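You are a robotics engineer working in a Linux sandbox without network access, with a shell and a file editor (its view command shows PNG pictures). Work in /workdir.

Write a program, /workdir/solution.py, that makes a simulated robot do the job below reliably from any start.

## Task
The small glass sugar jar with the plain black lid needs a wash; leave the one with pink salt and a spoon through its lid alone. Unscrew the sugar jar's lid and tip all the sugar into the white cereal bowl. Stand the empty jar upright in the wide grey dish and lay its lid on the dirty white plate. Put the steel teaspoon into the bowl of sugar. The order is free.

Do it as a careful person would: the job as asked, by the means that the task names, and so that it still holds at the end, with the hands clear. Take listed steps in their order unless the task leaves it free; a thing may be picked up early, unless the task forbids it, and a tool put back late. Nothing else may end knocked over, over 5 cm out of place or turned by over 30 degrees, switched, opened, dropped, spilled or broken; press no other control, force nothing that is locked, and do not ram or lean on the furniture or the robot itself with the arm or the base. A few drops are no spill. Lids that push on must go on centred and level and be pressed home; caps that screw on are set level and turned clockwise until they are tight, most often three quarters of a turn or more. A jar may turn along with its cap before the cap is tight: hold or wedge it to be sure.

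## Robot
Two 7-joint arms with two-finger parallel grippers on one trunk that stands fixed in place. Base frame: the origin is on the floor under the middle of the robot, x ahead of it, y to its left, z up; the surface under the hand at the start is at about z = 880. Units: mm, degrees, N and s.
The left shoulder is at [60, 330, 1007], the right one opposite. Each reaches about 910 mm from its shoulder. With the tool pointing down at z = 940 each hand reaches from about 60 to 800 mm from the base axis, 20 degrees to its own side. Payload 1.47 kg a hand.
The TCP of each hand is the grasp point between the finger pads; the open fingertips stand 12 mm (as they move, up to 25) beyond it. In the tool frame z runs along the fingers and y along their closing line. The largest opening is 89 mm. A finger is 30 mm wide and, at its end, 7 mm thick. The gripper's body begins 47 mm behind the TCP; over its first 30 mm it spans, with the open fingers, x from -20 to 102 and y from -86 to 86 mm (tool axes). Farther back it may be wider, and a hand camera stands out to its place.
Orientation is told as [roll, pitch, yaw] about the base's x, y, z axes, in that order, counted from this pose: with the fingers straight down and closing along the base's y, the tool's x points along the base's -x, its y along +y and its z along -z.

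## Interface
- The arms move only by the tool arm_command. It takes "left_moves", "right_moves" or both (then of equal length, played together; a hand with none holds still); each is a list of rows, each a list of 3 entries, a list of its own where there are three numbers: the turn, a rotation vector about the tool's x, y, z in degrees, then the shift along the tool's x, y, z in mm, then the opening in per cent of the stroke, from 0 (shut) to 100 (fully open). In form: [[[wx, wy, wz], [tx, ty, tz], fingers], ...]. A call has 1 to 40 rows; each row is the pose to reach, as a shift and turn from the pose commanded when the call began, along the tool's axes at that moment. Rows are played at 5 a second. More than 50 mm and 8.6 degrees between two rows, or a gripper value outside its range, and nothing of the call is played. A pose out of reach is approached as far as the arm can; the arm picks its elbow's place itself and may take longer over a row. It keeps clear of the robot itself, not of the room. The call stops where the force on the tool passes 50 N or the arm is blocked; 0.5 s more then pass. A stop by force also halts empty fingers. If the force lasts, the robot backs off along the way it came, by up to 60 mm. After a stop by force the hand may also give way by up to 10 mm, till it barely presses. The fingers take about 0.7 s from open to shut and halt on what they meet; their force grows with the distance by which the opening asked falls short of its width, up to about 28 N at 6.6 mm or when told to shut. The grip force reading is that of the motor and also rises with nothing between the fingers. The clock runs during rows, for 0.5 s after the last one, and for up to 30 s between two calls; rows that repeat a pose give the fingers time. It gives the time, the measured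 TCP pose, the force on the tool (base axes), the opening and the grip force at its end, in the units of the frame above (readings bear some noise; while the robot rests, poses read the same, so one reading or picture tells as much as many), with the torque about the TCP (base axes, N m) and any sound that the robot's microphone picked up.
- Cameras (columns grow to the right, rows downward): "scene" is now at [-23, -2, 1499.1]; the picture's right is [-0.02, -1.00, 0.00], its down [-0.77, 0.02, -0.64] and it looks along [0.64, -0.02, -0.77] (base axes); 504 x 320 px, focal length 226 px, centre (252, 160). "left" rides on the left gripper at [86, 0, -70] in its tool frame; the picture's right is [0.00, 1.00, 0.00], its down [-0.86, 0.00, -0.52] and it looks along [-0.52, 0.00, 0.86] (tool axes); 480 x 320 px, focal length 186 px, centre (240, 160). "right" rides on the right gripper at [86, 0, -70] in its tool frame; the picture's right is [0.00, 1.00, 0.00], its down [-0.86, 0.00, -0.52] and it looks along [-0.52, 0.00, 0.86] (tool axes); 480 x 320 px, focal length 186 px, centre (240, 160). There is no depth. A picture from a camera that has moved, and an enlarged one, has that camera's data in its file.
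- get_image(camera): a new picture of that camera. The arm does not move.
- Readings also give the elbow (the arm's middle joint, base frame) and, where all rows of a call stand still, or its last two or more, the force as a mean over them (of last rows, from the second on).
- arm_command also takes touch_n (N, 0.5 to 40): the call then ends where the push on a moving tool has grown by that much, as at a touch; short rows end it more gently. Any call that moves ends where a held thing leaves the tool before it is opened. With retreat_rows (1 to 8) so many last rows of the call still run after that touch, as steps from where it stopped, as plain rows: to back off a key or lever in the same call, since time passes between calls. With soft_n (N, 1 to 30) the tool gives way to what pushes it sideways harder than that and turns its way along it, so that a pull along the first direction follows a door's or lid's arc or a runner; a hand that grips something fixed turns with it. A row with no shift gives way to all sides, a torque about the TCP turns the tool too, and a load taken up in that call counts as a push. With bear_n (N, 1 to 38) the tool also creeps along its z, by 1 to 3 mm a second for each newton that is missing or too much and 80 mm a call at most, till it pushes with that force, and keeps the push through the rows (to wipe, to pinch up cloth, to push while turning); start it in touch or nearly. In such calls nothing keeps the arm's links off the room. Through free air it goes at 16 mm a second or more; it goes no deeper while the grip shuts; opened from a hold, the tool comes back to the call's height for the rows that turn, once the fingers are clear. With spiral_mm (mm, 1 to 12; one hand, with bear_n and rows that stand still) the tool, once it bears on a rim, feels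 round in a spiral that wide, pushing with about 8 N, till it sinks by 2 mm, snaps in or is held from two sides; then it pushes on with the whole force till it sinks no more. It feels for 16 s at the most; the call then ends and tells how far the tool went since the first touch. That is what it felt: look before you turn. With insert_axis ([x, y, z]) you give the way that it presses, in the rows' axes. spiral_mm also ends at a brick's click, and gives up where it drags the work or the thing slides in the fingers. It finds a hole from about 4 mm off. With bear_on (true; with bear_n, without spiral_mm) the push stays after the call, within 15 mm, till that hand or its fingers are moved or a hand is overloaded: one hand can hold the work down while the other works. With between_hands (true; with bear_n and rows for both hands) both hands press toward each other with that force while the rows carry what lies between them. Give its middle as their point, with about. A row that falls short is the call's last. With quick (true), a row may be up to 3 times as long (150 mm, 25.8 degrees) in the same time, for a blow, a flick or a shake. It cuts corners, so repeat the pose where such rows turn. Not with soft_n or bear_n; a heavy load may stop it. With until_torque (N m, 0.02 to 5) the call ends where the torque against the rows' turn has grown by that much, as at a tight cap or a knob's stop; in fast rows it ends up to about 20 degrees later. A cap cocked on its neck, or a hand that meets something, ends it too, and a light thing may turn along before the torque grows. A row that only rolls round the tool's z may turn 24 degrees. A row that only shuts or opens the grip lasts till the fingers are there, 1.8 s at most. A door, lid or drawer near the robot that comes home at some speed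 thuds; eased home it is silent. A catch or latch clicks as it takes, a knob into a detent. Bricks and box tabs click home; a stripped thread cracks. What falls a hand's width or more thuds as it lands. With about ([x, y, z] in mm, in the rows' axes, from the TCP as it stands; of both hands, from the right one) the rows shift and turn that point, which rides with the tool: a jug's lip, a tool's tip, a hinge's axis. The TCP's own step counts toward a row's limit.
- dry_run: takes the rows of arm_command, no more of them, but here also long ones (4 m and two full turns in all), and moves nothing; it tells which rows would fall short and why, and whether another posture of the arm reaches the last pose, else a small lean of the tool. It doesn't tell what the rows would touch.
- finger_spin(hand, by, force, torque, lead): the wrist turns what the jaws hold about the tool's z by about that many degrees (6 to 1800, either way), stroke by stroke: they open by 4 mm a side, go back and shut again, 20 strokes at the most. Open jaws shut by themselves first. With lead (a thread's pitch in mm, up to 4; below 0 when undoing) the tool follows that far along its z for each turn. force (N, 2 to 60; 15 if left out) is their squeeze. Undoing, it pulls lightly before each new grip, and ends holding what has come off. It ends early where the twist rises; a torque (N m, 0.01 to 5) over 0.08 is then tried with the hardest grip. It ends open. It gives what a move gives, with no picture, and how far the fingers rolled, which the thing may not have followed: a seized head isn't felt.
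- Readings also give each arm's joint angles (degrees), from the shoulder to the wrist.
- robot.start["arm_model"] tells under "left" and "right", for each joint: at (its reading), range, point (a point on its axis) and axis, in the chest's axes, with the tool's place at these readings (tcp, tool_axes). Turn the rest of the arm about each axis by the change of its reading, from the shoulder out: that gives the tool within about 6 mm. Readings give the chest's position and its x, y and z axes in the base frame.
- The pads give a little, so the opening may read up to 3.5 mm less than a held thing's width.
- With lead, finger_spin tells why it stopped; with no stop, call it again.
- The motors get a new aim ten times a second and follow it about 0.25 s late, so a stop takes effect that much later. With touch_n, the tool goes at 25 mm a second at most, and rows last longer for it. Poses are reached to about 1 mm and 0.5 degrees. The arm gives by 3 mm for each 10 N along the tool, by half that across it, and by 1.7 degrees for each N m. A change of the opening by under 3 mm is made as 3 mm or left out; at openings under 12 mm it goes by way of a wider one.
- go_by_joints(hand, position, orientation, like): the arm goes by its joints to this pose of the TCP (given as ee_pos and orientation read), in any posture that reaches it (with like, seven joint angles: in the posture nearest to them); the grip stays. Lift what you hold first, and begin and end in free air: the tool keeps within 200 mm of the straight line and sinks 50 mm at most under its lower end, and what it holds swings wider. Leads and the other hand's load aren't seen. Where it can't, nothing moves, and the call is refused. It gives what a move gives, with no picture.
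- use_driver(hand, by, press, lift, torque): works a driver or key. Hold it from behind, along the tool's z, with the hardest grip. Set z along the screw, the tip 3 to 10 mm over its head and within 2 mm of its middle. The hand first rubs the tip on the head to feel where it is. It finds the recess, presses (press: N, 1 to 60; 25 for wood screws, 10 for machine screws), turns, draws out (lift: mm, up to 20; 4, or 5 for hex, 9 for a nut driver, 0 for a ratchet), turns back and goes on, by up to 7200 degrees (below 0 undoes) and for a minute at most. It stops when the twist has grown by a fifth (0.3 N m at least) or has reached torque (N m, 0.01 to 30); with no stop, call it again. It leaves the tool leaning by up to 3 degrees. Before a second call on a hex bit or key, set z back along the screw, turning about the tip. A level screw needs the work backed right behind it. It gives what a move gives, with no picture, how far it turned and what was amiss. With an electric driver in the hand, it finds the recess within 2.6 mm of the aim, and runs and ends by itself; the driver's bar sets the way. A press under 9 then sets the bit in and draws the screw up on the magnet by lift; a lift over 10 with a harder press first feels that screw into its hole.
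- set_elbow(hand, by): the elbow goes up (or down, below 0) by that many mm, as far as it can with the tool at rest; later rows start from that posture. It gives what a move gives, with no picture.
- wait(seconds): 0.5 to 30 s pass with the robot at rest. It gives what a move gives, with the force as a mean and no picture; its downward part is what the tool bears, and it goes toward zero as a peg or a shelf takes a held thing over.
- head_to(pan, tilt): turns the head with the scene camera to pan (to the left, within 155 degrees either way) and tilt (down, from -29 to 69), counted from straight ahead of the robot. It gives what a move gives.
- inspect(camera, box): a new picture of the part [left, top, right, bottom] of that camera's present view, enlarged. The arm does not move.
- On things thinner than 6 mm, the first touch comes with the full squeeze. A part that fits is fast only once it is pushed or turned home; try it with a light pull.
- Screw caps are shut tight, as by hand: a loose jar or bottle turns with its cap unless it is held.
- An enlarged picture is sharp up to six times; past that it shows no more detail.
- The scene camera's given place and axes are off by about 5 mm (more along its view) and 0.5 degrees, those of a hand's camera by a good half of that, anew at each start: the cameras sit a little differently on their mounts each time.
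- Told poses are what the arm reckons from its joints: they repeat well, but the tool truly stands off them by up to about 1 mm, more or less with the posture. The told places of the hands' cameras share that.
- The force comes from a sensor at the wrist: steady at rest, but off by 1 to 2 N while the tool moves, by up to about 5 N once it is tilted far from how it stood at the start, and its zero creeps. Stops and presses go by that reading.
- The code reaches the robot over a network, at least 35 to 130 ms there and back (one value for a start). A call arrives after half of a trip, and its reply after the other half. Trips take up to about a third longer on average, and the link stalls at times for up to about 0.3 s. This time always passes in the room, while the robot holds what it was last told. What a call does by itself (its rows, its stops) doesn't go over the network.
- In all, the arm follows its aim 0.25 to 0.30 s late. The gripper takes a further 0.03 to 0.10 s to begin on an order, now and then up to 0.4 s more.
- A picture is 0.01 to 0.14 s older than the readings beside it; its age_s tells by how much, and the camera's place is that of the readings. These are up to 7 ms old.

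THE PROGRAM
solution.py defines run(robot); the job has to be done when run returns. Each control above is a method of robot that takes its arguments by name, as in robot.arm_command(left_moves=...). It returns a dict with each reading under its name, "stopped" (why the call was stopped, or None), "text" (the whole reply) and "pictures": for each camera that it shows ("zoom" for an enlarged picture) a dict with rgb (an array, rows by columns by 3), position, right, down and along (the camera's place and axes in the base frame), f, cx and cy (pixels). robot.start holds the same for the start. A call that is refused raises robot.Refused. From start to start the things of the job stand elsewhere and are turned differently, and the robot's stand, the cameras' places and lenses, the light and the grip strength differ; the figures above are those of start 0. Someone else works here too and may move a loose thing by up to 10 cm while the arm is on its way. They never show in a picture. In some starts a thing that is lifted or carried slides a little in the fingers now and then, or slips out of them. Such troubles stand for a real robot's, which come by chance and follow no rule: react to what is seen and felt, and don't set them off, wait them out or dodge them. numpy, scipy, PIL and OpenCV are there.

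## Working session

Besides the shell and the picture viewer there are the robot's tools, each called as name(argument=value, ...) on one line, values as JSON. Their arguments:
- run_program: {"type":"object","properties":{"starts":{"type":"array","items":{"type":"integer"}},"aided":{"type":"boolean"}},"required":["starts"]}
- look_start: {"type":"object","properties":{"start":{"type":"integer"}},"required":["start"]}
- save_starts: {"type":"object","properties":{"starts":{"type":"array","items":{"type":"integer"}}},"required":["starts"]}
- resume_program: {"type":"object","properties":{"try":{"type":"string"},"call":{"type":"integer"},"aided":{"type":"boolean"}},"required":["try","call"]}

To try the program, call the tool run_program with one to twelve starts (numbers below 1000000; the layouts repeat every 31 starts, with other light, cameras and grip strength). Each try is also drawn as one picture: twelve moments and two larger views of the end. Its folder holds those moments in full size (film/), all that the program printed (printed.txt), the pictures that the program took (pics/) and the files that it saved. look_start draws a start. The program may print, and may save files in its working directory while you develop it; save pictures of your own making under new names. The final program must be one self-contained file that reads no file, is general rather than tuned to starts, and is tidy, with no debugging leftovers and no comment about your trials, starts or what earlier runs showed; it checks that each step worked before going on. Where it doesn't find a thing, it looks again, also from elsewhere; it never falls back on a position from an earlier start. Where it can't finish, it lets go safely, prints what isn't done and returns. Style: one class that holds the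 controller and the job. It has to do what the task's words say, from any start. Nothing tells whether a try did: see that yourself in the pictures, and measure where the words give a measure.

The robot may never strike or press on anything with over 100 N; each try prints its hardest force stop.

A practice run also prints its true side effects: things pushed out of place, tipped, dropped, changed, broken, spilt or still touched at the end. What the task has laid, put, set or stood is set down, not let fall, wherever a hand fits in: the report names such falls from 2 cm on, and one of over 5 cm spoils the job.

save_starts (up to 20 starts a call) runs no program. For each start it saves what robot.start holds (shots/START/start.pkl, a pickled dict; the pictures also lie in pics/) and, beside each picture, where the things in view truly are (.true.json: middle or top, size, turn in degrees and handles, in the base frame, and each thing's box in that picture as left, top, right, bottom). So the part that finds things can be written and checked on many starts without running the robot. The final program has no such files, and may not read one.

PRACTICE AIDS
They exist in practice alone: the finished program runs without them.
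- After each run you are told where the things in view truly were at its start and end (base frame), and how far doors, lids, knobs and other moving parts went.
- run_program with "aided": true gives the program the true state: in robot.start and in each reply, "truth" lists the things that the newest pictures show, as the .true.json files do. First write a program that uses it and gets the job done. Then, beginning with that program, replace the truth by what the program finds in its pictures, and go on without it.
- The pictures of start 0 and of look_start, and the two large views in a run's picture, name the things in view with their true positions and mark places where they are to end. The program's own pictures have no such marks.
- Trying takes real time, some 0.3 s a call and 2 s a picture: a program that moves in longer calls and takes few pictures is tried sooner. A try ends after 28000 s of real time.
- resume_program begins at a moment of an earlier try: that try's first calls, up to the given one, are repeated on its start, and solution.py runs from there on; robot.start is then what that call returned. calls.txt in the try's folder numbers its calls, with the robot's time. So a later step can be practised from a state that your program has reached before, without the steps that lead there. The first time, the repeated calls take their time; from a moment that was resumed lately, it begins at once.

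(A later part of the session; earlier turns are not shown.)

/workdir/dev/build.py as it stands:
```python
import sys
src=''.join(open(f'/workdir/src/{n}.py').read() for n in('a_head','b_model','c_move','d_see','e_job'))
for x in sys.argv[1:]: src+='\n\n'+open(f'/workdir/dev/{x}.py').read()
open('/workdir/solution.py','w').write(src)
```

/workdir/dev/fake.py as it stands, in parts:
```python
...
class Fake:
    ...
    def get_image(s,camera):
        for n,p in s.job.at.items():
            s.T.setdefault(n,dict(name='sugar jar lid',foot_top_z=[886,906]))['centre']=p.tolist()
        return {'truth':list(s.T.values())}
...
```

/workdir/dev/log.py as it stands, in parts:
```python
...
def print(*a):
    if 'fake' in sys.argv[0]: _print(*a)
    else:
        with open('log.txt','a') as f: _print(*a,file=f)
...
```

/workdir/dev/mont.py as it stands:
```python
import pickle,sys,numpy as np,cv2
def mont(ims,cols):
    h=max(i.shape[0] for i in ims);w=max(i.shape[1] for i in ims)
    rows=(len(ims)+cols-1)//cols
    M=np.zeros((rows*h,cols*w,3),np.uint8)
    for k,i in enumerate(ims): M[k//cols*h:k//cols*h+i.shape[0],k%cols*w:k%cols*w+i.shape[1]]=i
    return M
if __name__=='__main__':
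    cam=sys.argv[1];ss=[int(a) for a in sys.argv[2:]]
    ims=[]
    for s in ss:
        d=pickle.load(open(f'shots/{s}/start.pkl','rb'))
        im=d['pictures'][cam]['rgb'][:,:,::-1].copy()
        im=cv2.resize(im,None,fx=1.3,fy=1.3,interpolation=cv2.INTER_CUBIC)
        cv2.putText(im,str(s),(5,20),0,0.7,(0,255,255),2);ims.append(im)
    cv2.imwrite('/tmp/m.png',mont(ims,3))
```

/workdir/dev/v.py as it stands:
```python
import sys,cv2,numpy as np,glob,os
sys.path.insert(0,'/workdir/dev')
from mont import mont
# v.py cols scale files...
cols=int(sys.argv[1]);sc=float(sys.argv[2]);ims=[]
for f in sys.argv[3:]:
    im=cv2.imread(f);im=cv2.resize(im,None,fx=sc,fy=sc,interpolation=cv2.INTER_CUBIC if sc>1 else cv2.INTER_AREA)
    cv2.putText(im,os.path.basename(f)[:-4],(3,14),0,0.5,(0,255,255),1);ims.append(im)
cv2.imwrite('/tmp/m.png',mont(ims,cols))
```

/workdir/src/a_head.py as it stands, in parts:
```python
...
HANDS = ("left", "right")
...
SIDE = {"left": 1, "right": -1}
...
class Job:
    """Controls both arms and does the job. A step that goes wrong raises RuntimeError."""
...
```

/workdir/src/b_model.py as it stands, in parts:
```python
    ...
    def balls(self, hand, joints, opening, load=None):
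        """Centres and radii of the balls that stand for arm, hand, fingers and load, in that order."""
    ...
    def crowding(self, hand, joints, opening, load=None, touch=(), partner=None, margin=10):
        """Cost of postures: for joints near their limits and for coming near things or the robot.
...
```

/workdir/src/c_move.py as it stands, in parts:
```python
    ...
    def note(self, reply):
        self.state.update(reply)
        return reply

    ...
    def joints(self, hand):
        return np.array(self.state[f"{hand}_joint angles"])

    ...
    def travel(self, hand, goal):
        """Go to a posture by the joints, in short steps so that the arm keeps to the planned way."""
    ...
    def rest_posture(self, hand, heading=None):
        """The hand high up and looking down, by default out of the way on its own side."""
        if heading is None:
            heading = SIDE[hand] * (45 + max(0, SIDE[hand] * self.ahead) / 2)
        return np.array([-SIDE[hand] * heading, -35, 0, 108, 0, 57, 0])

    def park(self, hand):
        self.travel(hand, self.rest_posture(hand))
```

run_program(starts=[0,20,27,2,3,5,12,30], aided=true)

```text
start 0: the program ran to its end; ended at 242 s after 228 calls; force stops 0; side effects: sugar jar is still touched; picture: runs/014_start0/film.png
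truly, at the start (base frame, mm): sugar jar middle [351.0, -84.0, 932.0], turned 153.0 degrees; cereal bowl middle [371.0, 103.0, 914.0], turned -64.0 degrees; pasta bowl middle [388.0, -315.0, 902.0], turned -170.0 degrees; sugar jar lid middle [351.0, -84.0, 981.0], turned 153.0 degrees; lunch plate middle [601.0, 284.0, 890.0], turned -6.0 degrees; teaspoon middle [697.0, -52.0, 887.0], turned 115.0 degrees
truly, at the end (base frame, mm): sugar jar middle [351.0, -84.0, 952.0], turned 152.0 degrees; cereal bowl middle [371.0, 103.0, 914.0], turned -64.0 degrees; pasta bowl middle [388.0, -315.0, 902.0], turned -170.0 degrees; sugar jar lid middle [601.0, 285.0, 896.0], turned 63.0 degrees; lunch plate middle [601.0, 284.0, 890.0], turned -6.0 degrees; teaspoon middle [697.0, -52.0, 887.0], turned 115.0 degrees; tea drawer middle [519.0, 100.0, 754.0], slid to 0.0 (shut 0.0, open 420.0); sponge middle [600.0, -305.0, 896.0]; dish brush middle [675.0, -228.0, 900.0], turned 1.0 degrees; cutlery drawer middle [517.0, -400.0, 752.0], slid to 0.0 (shut 0.0, open 420.0)
truly, parts that move: cutlery drawer slides from 0 (shut) to 420 (open) mm: 0 at the start, 0 to 0 on the way, 0 at the end; tea drawer slides from 0 (shut) to 420 (open) mm: 0 at the start, 0 to 0 on the way, 0 at the end; kettle lid turns from 0 (shut) to 82 (open) degrees: -0 at the start, -0 to -0 on the way, -0 at the end; kettle switch turns from 0 (shut) to 14 (open) degrees: 0 at the start, 0 to 0 on the way, 0 at the end; toaster browning dial turns from 0 (shut) to 250 (open) degrees: 100 at the start, 100 to 100 on the way, 100 at the end; toaster lever slides from 0 (shut) to 76 (open) mm: -0 at the start, -0 to -0 on the way, -0 at the end

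start 20: the program ran to its end; ended at 234 s after 153 calls; force stops 1, the hardest at 55 N; side effects: salt jar tipped; salt spoon tipped; beaker tipped; beaker tipped; salt spoon was pushed out of place; salt jar was pushed out of place; picture: runs/014_start20/film.png
truly, at the start (base frame, mm): sugar jar middle [287.0, -113.0, 932.0], turned 101.0 degrees; cereal bowl middle [347.0, 71.0, 914.0], turned 146.0 degrees; pasta bowl middle [340.0, -383.0, 902.0], turned 1.0 degrees; sugar jar lid middle [287.0, -113.0, 981.0], turned 101.0 degrees; lunch plate middle [605.0, 300.0, 890.0], turned -90.0 degrees; teaspoon middle [557.0, -125.0, 887.0], turned 149.0 degrees; lid middle [530.0, 438.0, 996.0], turned -60.0 degrees
truly, at the end (base frame, mm): sugar jar middle [538.0, 58.0, 932.0], turned 104.0 degrees; cereal bowl middle [347.0, 71.0, 914.0], turned 146.0 degrees; pasta bowl middle [340.0, -383.0, 902.0], turned 1.0 degrees; sugar jar lid middle [538.0, 58.0, 981.0], turned 104.0 degrees; lunch plate middle [605.0, 300.0, 890.0], turned -90.0 degrees; teaspoon middle [557.0, -125.0, 887.0], turned 149.0 degrees; dish brush middle [620.0, -189.0, 900.0], turned 46.0 degrees; mug middle [772.0, -10.0, 927.0], turned 104.0 degrees; tea drawer middle [469.0, 100.0, 754.0], slid to 0.0 (shut 0.0, open 420.0); kettle switch middle [743.0, 162.0, 918.0], turned to 0.0 degrees (shut 0.0, open 14.0); plastic beaker middle [736.0, -180.0, 915.0], turned 83.0 degrees; latte mug middle [804.0, -116.0, 947.0], turned -14.0 degrees; plastic beaker middle [769.0, -185.0, 918.0], turned 83.0 degrees; sponge middle [556.0, -317.0, 896.0]; kettle middle [840.0, 186.0, 994.0], turned -90.0 degrees; kettle lid middle [841.0, 214.0, 1095.0], turned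 to -0.0 degrees (shut 0.0, open 82.0)
truly, parts that move: kettle lid turns from 0 (shut) to 82 (open) degrees: -0 at the start, -0 to -0 on the way, -0 at the end; toaster lever slides from 0 (shut) to 76 (open) mm: -0 at the start, -0 to -0 on the way, -0 at the end; kettle switch turns from 0 (shut) to 14 (open) degrees: 0 at the start, 0 to 0 on the way, 0 at the end; tea drawer slides from 0 (shut) to 420 (open) mm: 0 at the start, 0 to 0 on the way, 0 at the end; cutlery drawer slides from 0 (shut) to 420 (open) mm: 0 at the start, 0 to 0 on the way, 0 at the end; spray bottle trigger turns from 0 (shut) to 20 (open) degrees: -0 at the start, -0 to -0 on the way, -0 at the end

start 27: the program ran to its end; ended at 183 s after 108 calls; force stops 0; side effects: none; picture: runs/014_start27/film.png
truly, at the start (base frame, mm): sugar jar middle [505.0, 329.0, 932.0], turned -43.0 degrees; cereal bowl middle [242.0, 537.0, 914.0], turned 136.0 degrees; pasta bowl middle [832.0, 38.0, 902.0], turned 97.0 degrees; sugar jar lid middle [505.0, 329.0, 981.0], turned -43.0 degrees; lunch plate middle [357.0, 781.0, 890.0], turned -45.0 degrees; teaspoon middle [667.0, 507.0, 887.0], turned -33.0 degrees
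truly, at the end (base frame, mm): sugar jar middle [832.0, 39.0, 939.0], turned -69.0 degrees; cereal bowl middle [242.0, 537.0, 914.0], turned 136.0 degrees; pasta bowl middle [832.0, 38.0, 902.0], turned 97.0 degrees; sugar jar lid middle [357.0, 782.0, 896.0], turned -163.0 degrees; lunch plate middle [357.0, 781.0, 890.0], turned -45.0 degrees; teaspoon middle [212.0, 540.0, 928.0], turned -8.0 degrees
truly, parts that move: kettle switch turns from 0 (shut) to 14 (open) degrees: 0 at the start, 0 to 0 on the way, 0 at the end; tea drawer slides from 0 (shut) to 420 (open) mm: 0 at the start, 0 to 0 on the way, 0 at the end; kettle lid turns from 0 (shut) to 82 (open) degrees: -0 at the start, -0 to -0 on the way, -0 at the end; cutlery drawer slides from 0 (shut) to 420 (open) mm: 0 at the start, 0 to 0 on the way, 0 at the end; utensil drawer slides from 0 (shut) to 420 (open) mm: 0 at the start, 0 to 0 on the way, 0 at the end; spray bottle trigger turns from 0 (shut) to 20 (open) degrees: -0 at the start, -0 to -0 on the way, -0 at the end

start 2: the program ran to its end; ended at 202 s after 128 calls; force stops 0; side effects: none; picture: runs/014_start2/film.png
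truly, at the start (base frame, mm): sugar jar middle [677.0, 38.0, 932.0], turned -101.0 degrees; cereal bowl middle [424.0, 248.0, 914.0], turned 63.0 degrees; pasta bowl middle [383.0, -297.0, 902.0], turned -80.0 degrees; sugar jar lid middle [677.0, 38.0, 981.0], turned -101.0 degrees; lunch plate middle [655.0, 300.0, 890.0], turned -90.0 degrees; teaspoon middle [661.0, -109.0, 887.0], turned -6.0 degrees; sponge middle [600.0, -305.0, 896.0]
truly, at the end (base frame, mm): sugar jar middle [383.0, -298.0, 939.0], turned -172.0 degrees; cereal bowl middle [424.0, 248.0, 914.0], turned 63.0 degrees; pasta bowl middle [383.0, -297.0, 902.0], turned -80.0 degrees; sugar jar lid middle [655.0, 299.0, 896.0], turned 146.0 degrees; lunch plate middle [655.0, 300.0, 890.0], turned -90.0 degrees; teaspoon middle [405.0, 265.0, 926.0], turned -45.0 degrees; frother plunger middle [755.0, -614.0, 1232.0], turned -90.0 degrees; steel pot clip middle [755.0, -588.0, 1259.0], turned -90.0 degrees; cutlery caddy middle [767.0, -618.0, 1212.0], turned -90.0 degrees
truly, parts that move: spray bottle trigger turns from 0 (shut) to 20 (open) degrees: -0 at the start, -0 to -0 on the way, -0 at the end; kettle switch turns from 0 (shut) to 14 (open) degrees: 0 at the start, 0 to 0 on the way, 0 at the end; kettle lid turns from 0 (shut) to 82 (open) degrees: -0 at the start, -0 to -0 on the way, -0 at the end; tea drawer slides from 0 (shut) to 420 (open) mm: 0 at the start, 0 to 0 on the way, 0 at the end; cutlery drawer slides from 0 (shut) to 420 (open) mm: 0 at the start, 0 to 0 on the way, 0 at the end; toaster lever slides from 0 (shut) to 76 (open) mm: -0 at the start, -0 to -0 on the way, -0 at the end; toaster browning dial turns from 0 (shut) to 250 (open) degrees: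 100 at the start, 100 to 100 on the way, 100 at the end; utensil drawer slides from 0 (shut) to 420 (open) mm: 0 at the start, 0 to 0 on the way, 0 at the end

start 3: the program ran to its end; ended at 100 s after 70 calls; force stops 3, the hardest at 60 N; side effects: sugar jar/cap is still touched; picture: runs/014_start3/film.png
truly, at the start (base frame, mm): sugar jar middle [631.0, -77.0, 932.0], turned -141.0 degrees; cereal bowl middle [408.0, 107.0, 914.0], turned -17.0 degrees; pasta bowl middle [527.0, -548.0, 902.0], turned -5.0 degrees; sugar jar lid middle [631.0, -77.0, 981.0], turned -141.0 degrees; lunch plate middle [660.0, 165.0, 890.0], turned -62.0 degrees; teaspoon middle [653.0, -180.0, 887.0], turned -178.0 degrees; lid middle [630.0, 388.0, 996.0], turned -60.0 degrees
truly, at the end (base frame, mm): sugar jar middle [458.0, -118.0, 1020.0], turned -105.0 degrees; cereal bowl middle [408.0, 107.0, 914.0], turned -17.0 degrees; pasta bowl middle [527.0, -548.0, 902.0], turned -5.0 degrees; sugar jar lid middle [455.0, -120.0, 1069.0], turned -19.0 degrees; lunch plate middle [660.0, 165.0, 890.0], turned -62.0 degrees; teaspoon middle [653.0, -180.0, 887.0], turned -178.0 degrees; sponge middle [650.0, -355.0, 896.0]; dish brush middle [725.0, -278.0, 900.0], turned 1.0 degrees; tea drawer middle [569.0, 50.0, 754.0], slid to 0.0 (shut 0.0, open 420.0); latte mug middle [875.0, -175.0, 947.0], turned -75.0 degrees; mug middle [872.0, -60.0, 927.0], turned 105.0 degrees
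truly, parts that move: toaster browning dial turns from 0 (shut) to 250 (open) degrees: 100 at the start, 100 to 100 on the way, 100 at the end; tea drawer slides from 0 (shut) to 420 (open) mm: 0 at the start, 0 to 0 on the way, 0 at the end; kettle switch turns from 0 (shut) to 14 (open) degrees: 0 at the start, 0 to 0 on the way, 0 at the end; cutlery drawer slides from 0 (shut) to 420 (open) mm: 0 at the start, 0 to 0 on the way, 0 at the end; toaster lever slides from 0 (shut) to 76 (open) mm: -0 at the start, -0 to -0 on the way, -0 at the end

start 5: the program ran to its end; ended at 181 s after 107 calls; force stops 0; side effects: none; picture: runs/014_start5/film.png
truly, at the start (base frame, mm): sugar jar middle [468.0, -6.0, 932.0], turned -95.0 degrees; cereal bowl middle [628.0, 11.0, 914.0], turned 8.0 degrees; pasta bowl middle [451.0, -431.0, 902.0], turned -11.0 degrees; sugar jar lid middle [468.0, -6.0, 981.0], turned -95.0 degrees; lunch plate middle [705.0, 250.0, 890.0], turned -90.0 degrees; teaspoon middle [700.0, -147.0, 887.0], turned 29.0 degrees
truly, at the end (base frame, mm): sugar jar middle [453.0, -436.0, 939.0], turned -144.0 degrees; cereal bowl middle [628.0, 11.0, 914.0], turned 7.0 degrees; pasta bowl middle [451.0, -431.0, 902.0], turned -11.0 degrees; sugar jar lid middle [704.0, 250.0, 896.0], turned 34.0 degrees; lunch plate middle [705.0, 250.0, 890.0], turned -90.0 degrees; teaspoon middle [656.0, 10.0, 928.0], turned 180.0 degrees
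truly, parts that move: cutlery drawer slides from 0 (shut) to 420 (open) mm: 0 at the start, 0 to 0 on the way, 0 at the end; tea drawer slides from 0 (shut) to 420 (open) mm: 0 at the start, 0 to 0 on the way, 0 at the end; kettle switch turns from 0 (shut) to 14 (open) degrees: 0 at the start, 0 to 0 on the way, 0 at the end; toaster browning dial turns from 0 (shut) to 250 (open) degrees: 100 at the start, 100 to 100 on the way, 100 at the end; toaster lever slides from 0 (shut) to 76 (open) mm: -0 at the start, -0 to -0 on the way, -0 at the end; kettle lid turns from 0 (shut) to 82 (open) degrees: -0 at the start, -0 to -0 on the way, -0 at the end; utensil drawer slides from 0 (shut) to 420 (open) mm: 0 at the start, 0 to 0 on the way, 0 at the end; spray bottle trigger turns from 0 (shut) to 20 (open) degrees: -0 at the start, -0 to -0 on the way, -0 at the end

start 12: the program ran to its end; ended at 202 s after 132 calls; force stops 0; side effects: none; picture: runs/014_start12/film.png
truly, at the start (base frame, mm): sugar jar middle [562.0, -144.0, 932.0], turned 143.0 degrees; cereal bowl middle [520.0, 16.0, 914.0], turned 161.0 degrees; pasta bowl middle [470.0, -370.0, 902.0], turned -90.0 degrees; sugar jar lid middle [562.0, -144.0, 981.0], turned 143.0 degrees; lunch plate middle [705.0, 250.0, 890.0], turned -90.0 degrees; teaspoon middle [680.0, -163.0, 887.0], turned -130.0 degrees
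truly, at the end (base frame, mm): sugar jar middle [470.0, -370.0, 939.0], turned 65.0 degrees; cereal bowl middle [520.0, 16.0, 914.0], turned 161.0 degrees; pasta bowl middle [470.0, -370.0, 902.0], turned -90.0 degrees; sugar jar lid middle [705.0, 251.0, 896.0], turned 18.0 degrees; lunch plate middle [705.0, 250.0, 890.0], turned -90.0 degrees; teaspoon middle [542.0, 27.0, 927.0], turned -150.0 degrees
truly, parts that move: tea drawer slides from 0 (shut) to 420 (open) mm: 0 at the start, 0 to 0 on the way, 0 at the end; cutlery drawer slides from 0 (shut) to 420 (open) mm: 0 at the start, 0 to 0 on the way, 0 at the end; kettle switch turns from 0 (shut) to 14 (open) degrees: 0 at the start, 0 to 0 on the way, 0 at the end; toaster lever slides from 0 (shut) to 76 (open) mm: -0 at the start, -0 to -0 on the way, -0 at the end; toaster browning dial turns from 0 (shut) to 250 (open) degrees: 100 at the start, 100 to 100 on the way, 100 at the end; kettle lid turns from 0 (shut) to 82 (open) degrees: -0 at the start, -0 to -0 on the way, -0 at the end; utensil drawer slides from 0 (shut) to 420 (open) mm: 0 at the start, 0 to 0 on the way, 0 at the end

start 30: the program ran to its end; ended at 207 s after 125 calls; force stops 0; side effects: none; picture: runs/014_start30/film.png
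truly, at the start (base frame, mm): sugar jar middle [322.0, -111.0, 932.0], turned 157.0 degrees; cereal bowl middle [315.0, 64.0, 914.0], turned 173.0 degrees; pasta bowl middle [324.0, -385.0, 902.0], turned -93.0 degrees; sugar jar lid middle [322.0, -111.0, 981.0], turned 157.0 degrees; lunch plate middle [568.0, 179.0, 890.0], turned 1.0 degrees; teaspoon middle [614.0, -227.0, 887.0], turned 25.0 degrees; lid middle [530.0, 338.0, 996.0], turned -60.0 degrees; kettle lid middle [841.0, 114.0, 1095.0], turned to -0.0 degrees (shut 0.0, open 82.0); juice box middle [530.0, 338.0, 939.0], turned -60.0 degrees; kettle switch middle [743.0, 62.0, 918.0], turned to 0.0 degrees (shut 0.0, open 14.0)
truly, at the end (base frame, mm): sugar jar middle [324.0, -388.0, 939.0], turned 125.0 degrees; cereal bowl middle [315.0, 64.0, 914.0], turned 173.0 degrees; pasta bowl middle [324.0, -385.0, 902.0], turned -93.0 degrees; sugar jar lid middle [568.0, 180.0, 896.0], turned 53.0 degrees; lunch plate middle [568.0, 179.0, 890.0], turned 1.0 degrees; teaspoon middle [298.0, 87.0, 927.0], turned -52.0 degrees; steel pot clip middle [705.0, -688.0, 1259.0], turned -90.0 degrees; frother plunger middle [705.0, -714.0, 1232.0], turned -90.0 degrees; cutlery caddy middle [717.0, -718.0, 1212.0], turned -90.0 degrees; plastic spoon middle [741.0, -704.0, 1234.0], turned 10.0 degrees
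truly, parts that move: kettle lid turns from 0 (shut) to 82 (open) degrees: -0 at the start, -0 to -0 on the way, -0 at the end; kettle switch turns from 0 (shut) to 14 (open) degrees: 0 at the start, 0 to 0 on the way, 0 at the end; toaster lever slides from 0 (shut) to 76 (open) mm: -0 at the start, -0 to -0 on the way, -0 at the end; toaster browning dial turns from 0 (shut) to 250 (open) degrees: 100 at the start, 100 to 100 on the way, 100 at the end; tea drawer slides from 0 (shut) to 420 (open) mm: 0 at the start, 0 to 0 on the way, 0 at the end; spray bottle trigger turns from 0 (shut) to 20 (open) degrees: -0 at the start, -0 to -0 on the way, -0 at the end; cutlery drawer slides from 0 (shut) to 420 (open) mm: 0 at the start, 0 to 0 on the way, 0 at the end; utensil drawer slides from 0 (shut) to 420 (open) mm: 0 at the start, 0 to 0 on the way, 0 at the end
```

```bash
cd /workdir; for s in 0 20 27 2 3 5 12 30; do echo "== $s"; grep -E "^!!|Trying" runs/014_start$s/log.txt | cut -c1-200 | head -6; done;  grep -v -E "plan_|survey" runs/014_start3/log.txt | head -40 | tail -24| cut -c1-130; grep -E "use|MOVED|stopped" runs/014_start20/log.txt | head
```

```text
== 0
!! dry run refused right 97.2 ['row 11 (row 11: the arm would meet the other arm; short by 19.0 mm and 305.0 degrees; another posture of the arm reaches the last pose)']
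!! dry run refused right 101.3 ['row 11 (row 11: the arm would meet the other arm; short by 15.0 mm and 240.0 degrees; another posture of the arm reaches the last pose)']
!! dry run refused right 105.0 ['row 11 (row 11: the arm would meet the other arm; short by 18.0 mm and 294.0 degrees; another posture of the arm reaches the last pose)']
!! dry run refused right 107.8 ['row 4, 5, 6, 9, 10, 11 (row 4: the arm would meet the other arm; short by 6.0 mm and 1.0 degrees; no clear posture reaches the last pose from here; it does with the to
!! dry run refused right 110.5 ['row 11 (row 11: the arm would meet the other arm; short by 16.0 mm and 257.0 degrees; another posture of the arm reaches the last pose)']
!! dry run refused right 114.3 ['row 11 (row 11: the arm would meet the other arm; short by 14.0 mm and 232.0 degrees; another posture of the arm reaches the last pose)']
== 20
!! stopped stopped in row 8 (right hand): the arm was blocked; the commanded pose is now the measured one
!! key 61.3 stops so far 1
Trying again: the right hand fell short: stopped in row 8 (right hand): the arm was blocked; the commanded pose is now the measured one.
!! key 62.2 stops so far 1
!! key 63.5 stops so far 1
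!! key 64.8 stops so far 1
== 27
!! swing failed right [-3.9, 41.9, 73.9, 87.3, 43.8, -34.0, -88.7] [33.1, 59.7, 66.5, 86.8, 37.1, -68.4, -74.1] 
== 2
!! dry run refused right 121.7 ['row 11 (row 11: joint 5, 7 at its end (1 is at the shoulder); short by 5.0 mm and 81.0 degrees; another posture of the arm reaches the last pose)']
== 3
Trying again: the left hand fell short: out of reach.
!! MOVED jar [480.0, -79.0, 970.0] [473.0, -88.0, 977.0] t 76.8 hand dist before [61, 27] after [68, 71] ['run', 'back_off', 'shift', 'g', 'move']
!! swing failed right [0.0, -21.1, 57.1, 145.0, -80.9, 58.4, 130.8] [-78.4, -26.6, 1.4, 158.5, -51.2, 92.4, 99.3] 
!! MOVED jar [473.0, -88.0, 977.0] [466.0, -118.0, 985.0] t 79.0 hand dist before [60, 61] after [75, 76] ['park', 'travel', '<genexpr>', 'g', 'swing']
!! stopped stopped (left hand): the force on the tool passed its limit at 60 N (the readings are from after the stop) (hand on the other arm); the commanded pose is now the measured one
!! key 79.0 stops so far 1, the hardest at 60 N
== 5
== 12
== 30
    40.1 set_down right [478.1, -83.0, 956.5] F [1.0, -1.8, 5.3] T [-0.64, 0.44, 0.22] w 65.6 27.3 touch
    41.2 release right [478.2, -83.0, 956.6] F [0.8, -2.0, 5.5] T [-0.59, 0.41, 0.21] w 88.8 0.0 
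    43.2 stand_jar right [450.1, -137.3, 1067.9] F [0.9, -2.1, 5.1] T [-0.52, 0.39, 0.22] w 88.8 0.0 
    44.0 release right [450.2, -137.2, 1067.6] F [0.8, -2.0, 5.2] T [-0.55, 0.4, 0.21] w 88.8 0.1 
      route right 3 [38, 47, 42]
    51.6 approach right [416.3, -59.9, 1046.8] F [-1.5, 0.0, 2.4] T [0.1, 0.31, 0.08] w 88.8 0.0 
      use jar/r:1 [-17.8, 62.8] [-9, 18, 69, 141, -105, 89, 145]
    54.1 hold_jar right [476.7, -77.8, 936.8] F [-1.4, 0.0, 2.5] T [0.09, 0.32, 0.08] w 88.8 0.0 
    55.8 grip right [476.6, -77.9, 936.7] F [-1.4, 0.0, 2.6] T [0.1, 0.35, 0.09] w 65.6 28.5 
      route left 1 [70]
    61.8 approach left [479.0, -77.3, 1091.4] F [0.6, 0.2, 0.2] T [-0.03, 0.09, 0.0] w 88.8 0.0 
      use None/l:2 [-45.5, 89.8, 2.4] [24, 24, 26, 78, -11, 80, -13]
    63.2 unscrew left [481.2, -78.5, 1026.4] F [0.5, -0.1, 0.0] T [0.02, 0.07, 0.0] w 88.8 0.2 
    64.3 unscrew left [481.1, -78.7, 991.0] F [0.5, 0.2, 0.1] T [-0.02, 0.07, 0.0] w 88.8 0.0 
    66.0 grip left [480.7, -78.8, 991.5] F [0.9, 0.6, 0.4] T [0.01, 0.22, -0.02] w 66.7 27.4 
    69.0 unscrew left [481.4, -77.8, 992.5] F [3.3, 0.3, -0.1] T [0.15, 0.0, 0.01] w 65.6 24.8 
    69.9 shift left [481.5, -77.4, 992.9] F [5.0, 0.7, -2.4] T [0.37, 0.33, 0.07] w 65.6 24.8 
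        inhand lid [-2.7, -0.6, 11.2] 2 65.6
Trying again: the left hand fell short: out of reach.
        inhand lid [-2.8, -0.0, 10.7] 3 65.6
    74.3 release right [478.4, -73.7, 961.6] F [-1.5, 0.0, 2.8] T [0.11, 0.37, 0.09] w 88.8 0.1 
        inhand lid [-3.0, -0.2, 10.9] 3 65.6
    75.5 shift right [462.2, -72.9, 989.4] F [-1.3, -0.3, 2.6] T [0.1, 0.34, 0.1] w 88.8 0.0 
!! MOVED jar [480.0, -79.0, 970.0] [473.0, -88.0, 977.0] t 76.8 hand dist before [61, 27] after [68, 71] ['run', 'back_off', 'shif
      use jar/l:3 [-52.0, 27.1] [44, 14, 34, 157, 28, -65, -13]
      use None/l:0 [-50.6, 50.0, 10.2, -11.4] [1, 20, 9, 142, -46, -57, 11]
      use jar/r:5 [59.0, 51.7] [-35, 77, 78, 136, -5, -40, -73]
!! stopped stopped in row 8 (right hand): the arm was blocked; the commanded pose is now the measured one
Trying again: the right hand fell short: stopped in row 8 (right hand): the arm was blocked; the commanded pose is now the measured one.
!! stopped stopped (right hand): the force on the tool passed its limit at 55 N (the readings are from after the stop); the commanded pose is now the measured one
Trying again: the right arm was stopped: stopped (right hand): the force on the tool passed its limit at 55 N (the readings are from after the stop); the commanded pose is now the measured one.
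      use jar/r:6 [60.2, 48.6] [-36, 75, 77, 136, -8, -38, -71]
!! stopped stopped in row 8 (right hand): the arm was blocked; the commanded pose is now the measured one
Trying again: the right hand fell short: stopped in row 8 (right hand): the arm was blocked; the commanded pose is now the measured one.
```

```bash
cd /workdir; python dev/v.py 4 0.62 runs/014_start20/film/0[2-9]*.png; grep -v -E "plan_|survey|stops so" runs/014_start20/log.txt | sed -n 14,40p | cut -c1-130
```

```text
        inhand jar [-23.0, 1.2, 11.5] 2 67.0
    39.6 set_down left [537.6, 62.7, 979.4] F [0.5, 0.0, -1.9] T [0.0, 0.03, -0.05] w 67.0 28.2 
        inhand jar [-23.6, 0.9, 11.1] 2 67.0
    41.8 set_down left [537.7, 62.1, 958.9] F [-0.1, 0.0, -0.8] T [-0.04, -0.06, -0.01] w 67.0 27.8 touch
    43.0 release left [538.0, 63.4, 959.1] F [-0.1, -0.1, -0.5] T [-0.05, -0.05, 0.01] w 88.4 0.1 
    44.9 stand_jar left [505.6, 102.5, 1066.8] F [0.3, -0.2, -0.1] T [-0.01, 0.0, -0.01] w 88.4 0.1 
      route left 1 [108]
    50.7 release right [325.0, -652.8, 1351.1] F [-1.0, 0.7, -1.0] T [-0.15, -0.16, 0.05] w 88.8 0.1 
      route right 3 [37, 44, 32]
    58.6 approach right [511.7, 12.4, 1046.6] F [1.2, 2.0, -1.5] T [0.14, -0.05, -0.03] w 88.8 0.0 
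      use jar/r:5 [59.0, 51.7] [-35, 77, 78, 136, -5, -40, -73]
!! stopped stopped in row 8 (right hand): the arm was blocked; the commanded pose is now the measured one
Trying again: the right hand fell short: stopped in row 8 (right hand): the arm was blocked; the commanded pose is now the measure
    62.2 release right [533.9, 50.4, 947.6] F [1.1, 2.3, -0.9] T [0.06, -0.02, -0.07] w 88.8 0.0 
    63.5 shift right [526.0, 38.5, 1000.4] F [1.5, 2.2, -1.1] T [0.1, -0.03, 0.0] w 88.8 0.1 
    64.8 shift right [501.9, 19.5, 1040.0] F [1.1, 2.0, -1.7] T [0.17, -0.07, -0.04] w 88.8 0.1 
      route right 3 [40, 41, 38]
    76.3 release right [325.1, -653.3, 1351.5] F [-1.4, 0.9, -0.8] T [-0.15, -0.18, 0.07] w 88.8 0.0 
      route right 3 [37, 42, 28]
!! stopped stopped (right hand): the force on the tool passed its limit at 55 N (the readings are from after the stop); the comman
Trying again: the right arm was stopped: stopped (right hand): the force on the tool passed its limit at 55 N (the readings are fr
    81.0 release right [663.4, -425.8, 1023.5] F [-1.1, 0.0, 1.0] T [0.06, -0.15, -0.01] w 88.8 0.0 
    82.5 shift right [653.1, -425.5, 1084.0] F [-0.4, 0.4, -1.5] T [-0.06, -0.19, -0.05] w 88.8 0.0 
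    83.8 shift right [622.5, -420.1, 1123.8] F [-0.4, 0.3, -1.3] T [-0.04, -0.15, -0.03] w 88.8 0.1 
      route right 1 [42]
    90.5 release right [325.2, -653.0, 1351.3] F [-1.0, 0.9, -0.8] T [-0.16, -0.14, 0.02] w 88.8 0.0 
      route right 3 [41, 41, 31]
```

View /tmp/m.png

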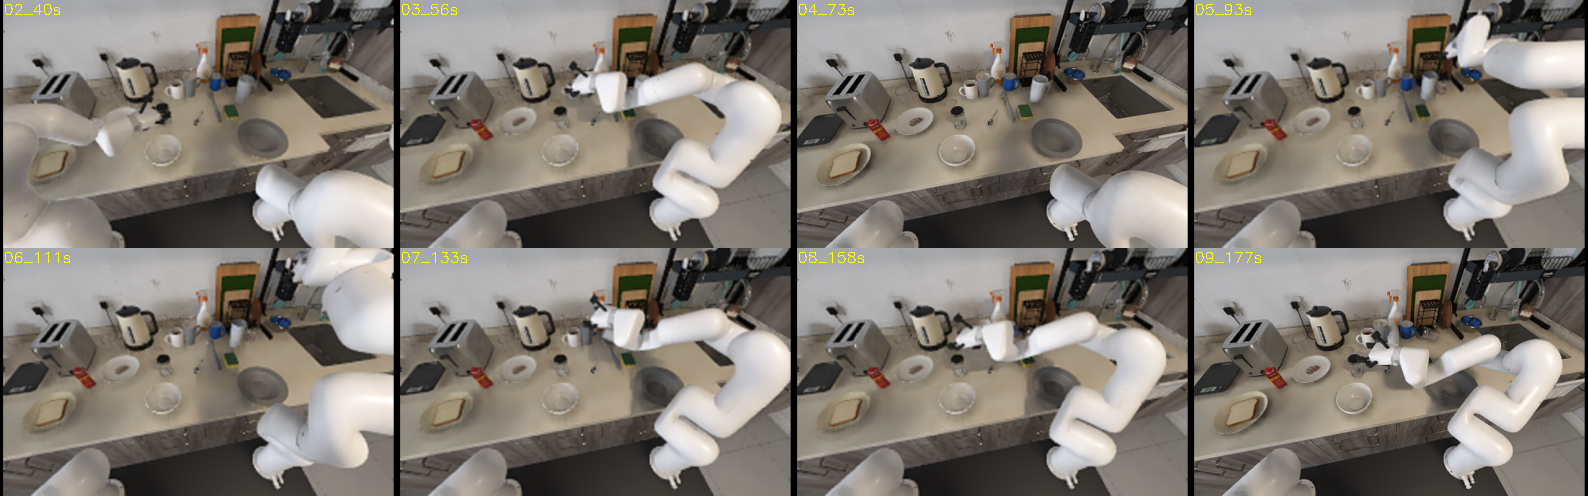

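```bash
cd /workdir; cat > dev/carve_run.py <<'E'
import pickle
def run(robot):
    s=Job(robot);out=[]
    for h in HANDS: s.park(h)
    s.at={}
    for h in HANDS:
        s.travel(h,s.rest_posture(h,SIDE[h]*85))
    for h in HANDS:
        s.note(robot.head_to(pan=SIDE[h]*22,tilt=50))
        bg=robot.get_image(camera='scene')['pictures']['scene']
        n=0
        while n<22:
            q=s.random.uniform((-40,-10,-100,50,-150,-70,-100),(60,75,100,140,150,120,100))
            q[0]*=1
            c,r=s.balls(h,q,89);c=c[0]
            if (c[:,2]-r)[np.r_[:7,10:len(r)]].min()<1060 or c[:,0].max()>580 or c[:,2].max()>1300 or np.abs(c[:,1]).max()>560 or c[:6,0].min()<170 or s.crowding(h,q[None],89,margin=30)[0]>0: continue
            try: s.travel(h,q)
            except RuntimeError as e: print(e);continue
            out.append(dict(h=h,q=s.joints(h),bg=bg['rgb'],pic=robot.get_image(camera='scene')['pictures']['scene']));n+=1
        s.travel(h,s.rest_posture(h,SIDE[h]*85))
    pickle.dump(dict(out=out,start=dict(robot.start)),open('carve.pkl','wb'))
E
python - <<'E'
s=open('/workdir/dev/carve_run.py').read()
s=s.replace("    s.at={}\n","    s.at={};s.room=lambda c:np.where((c[...,0]>640)|(np.abs(c[...,1])>800),0,np.maximum(0,c[...,2]-1030))\n")
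open('/workdir/dev/carve_run.py','w').write(s)
E
python dev/build.py carve_run
```

```text
(no output)
```

run_program(starts=[13], aided=true)

```text
start 13: the simulator could not run this start; take another
```

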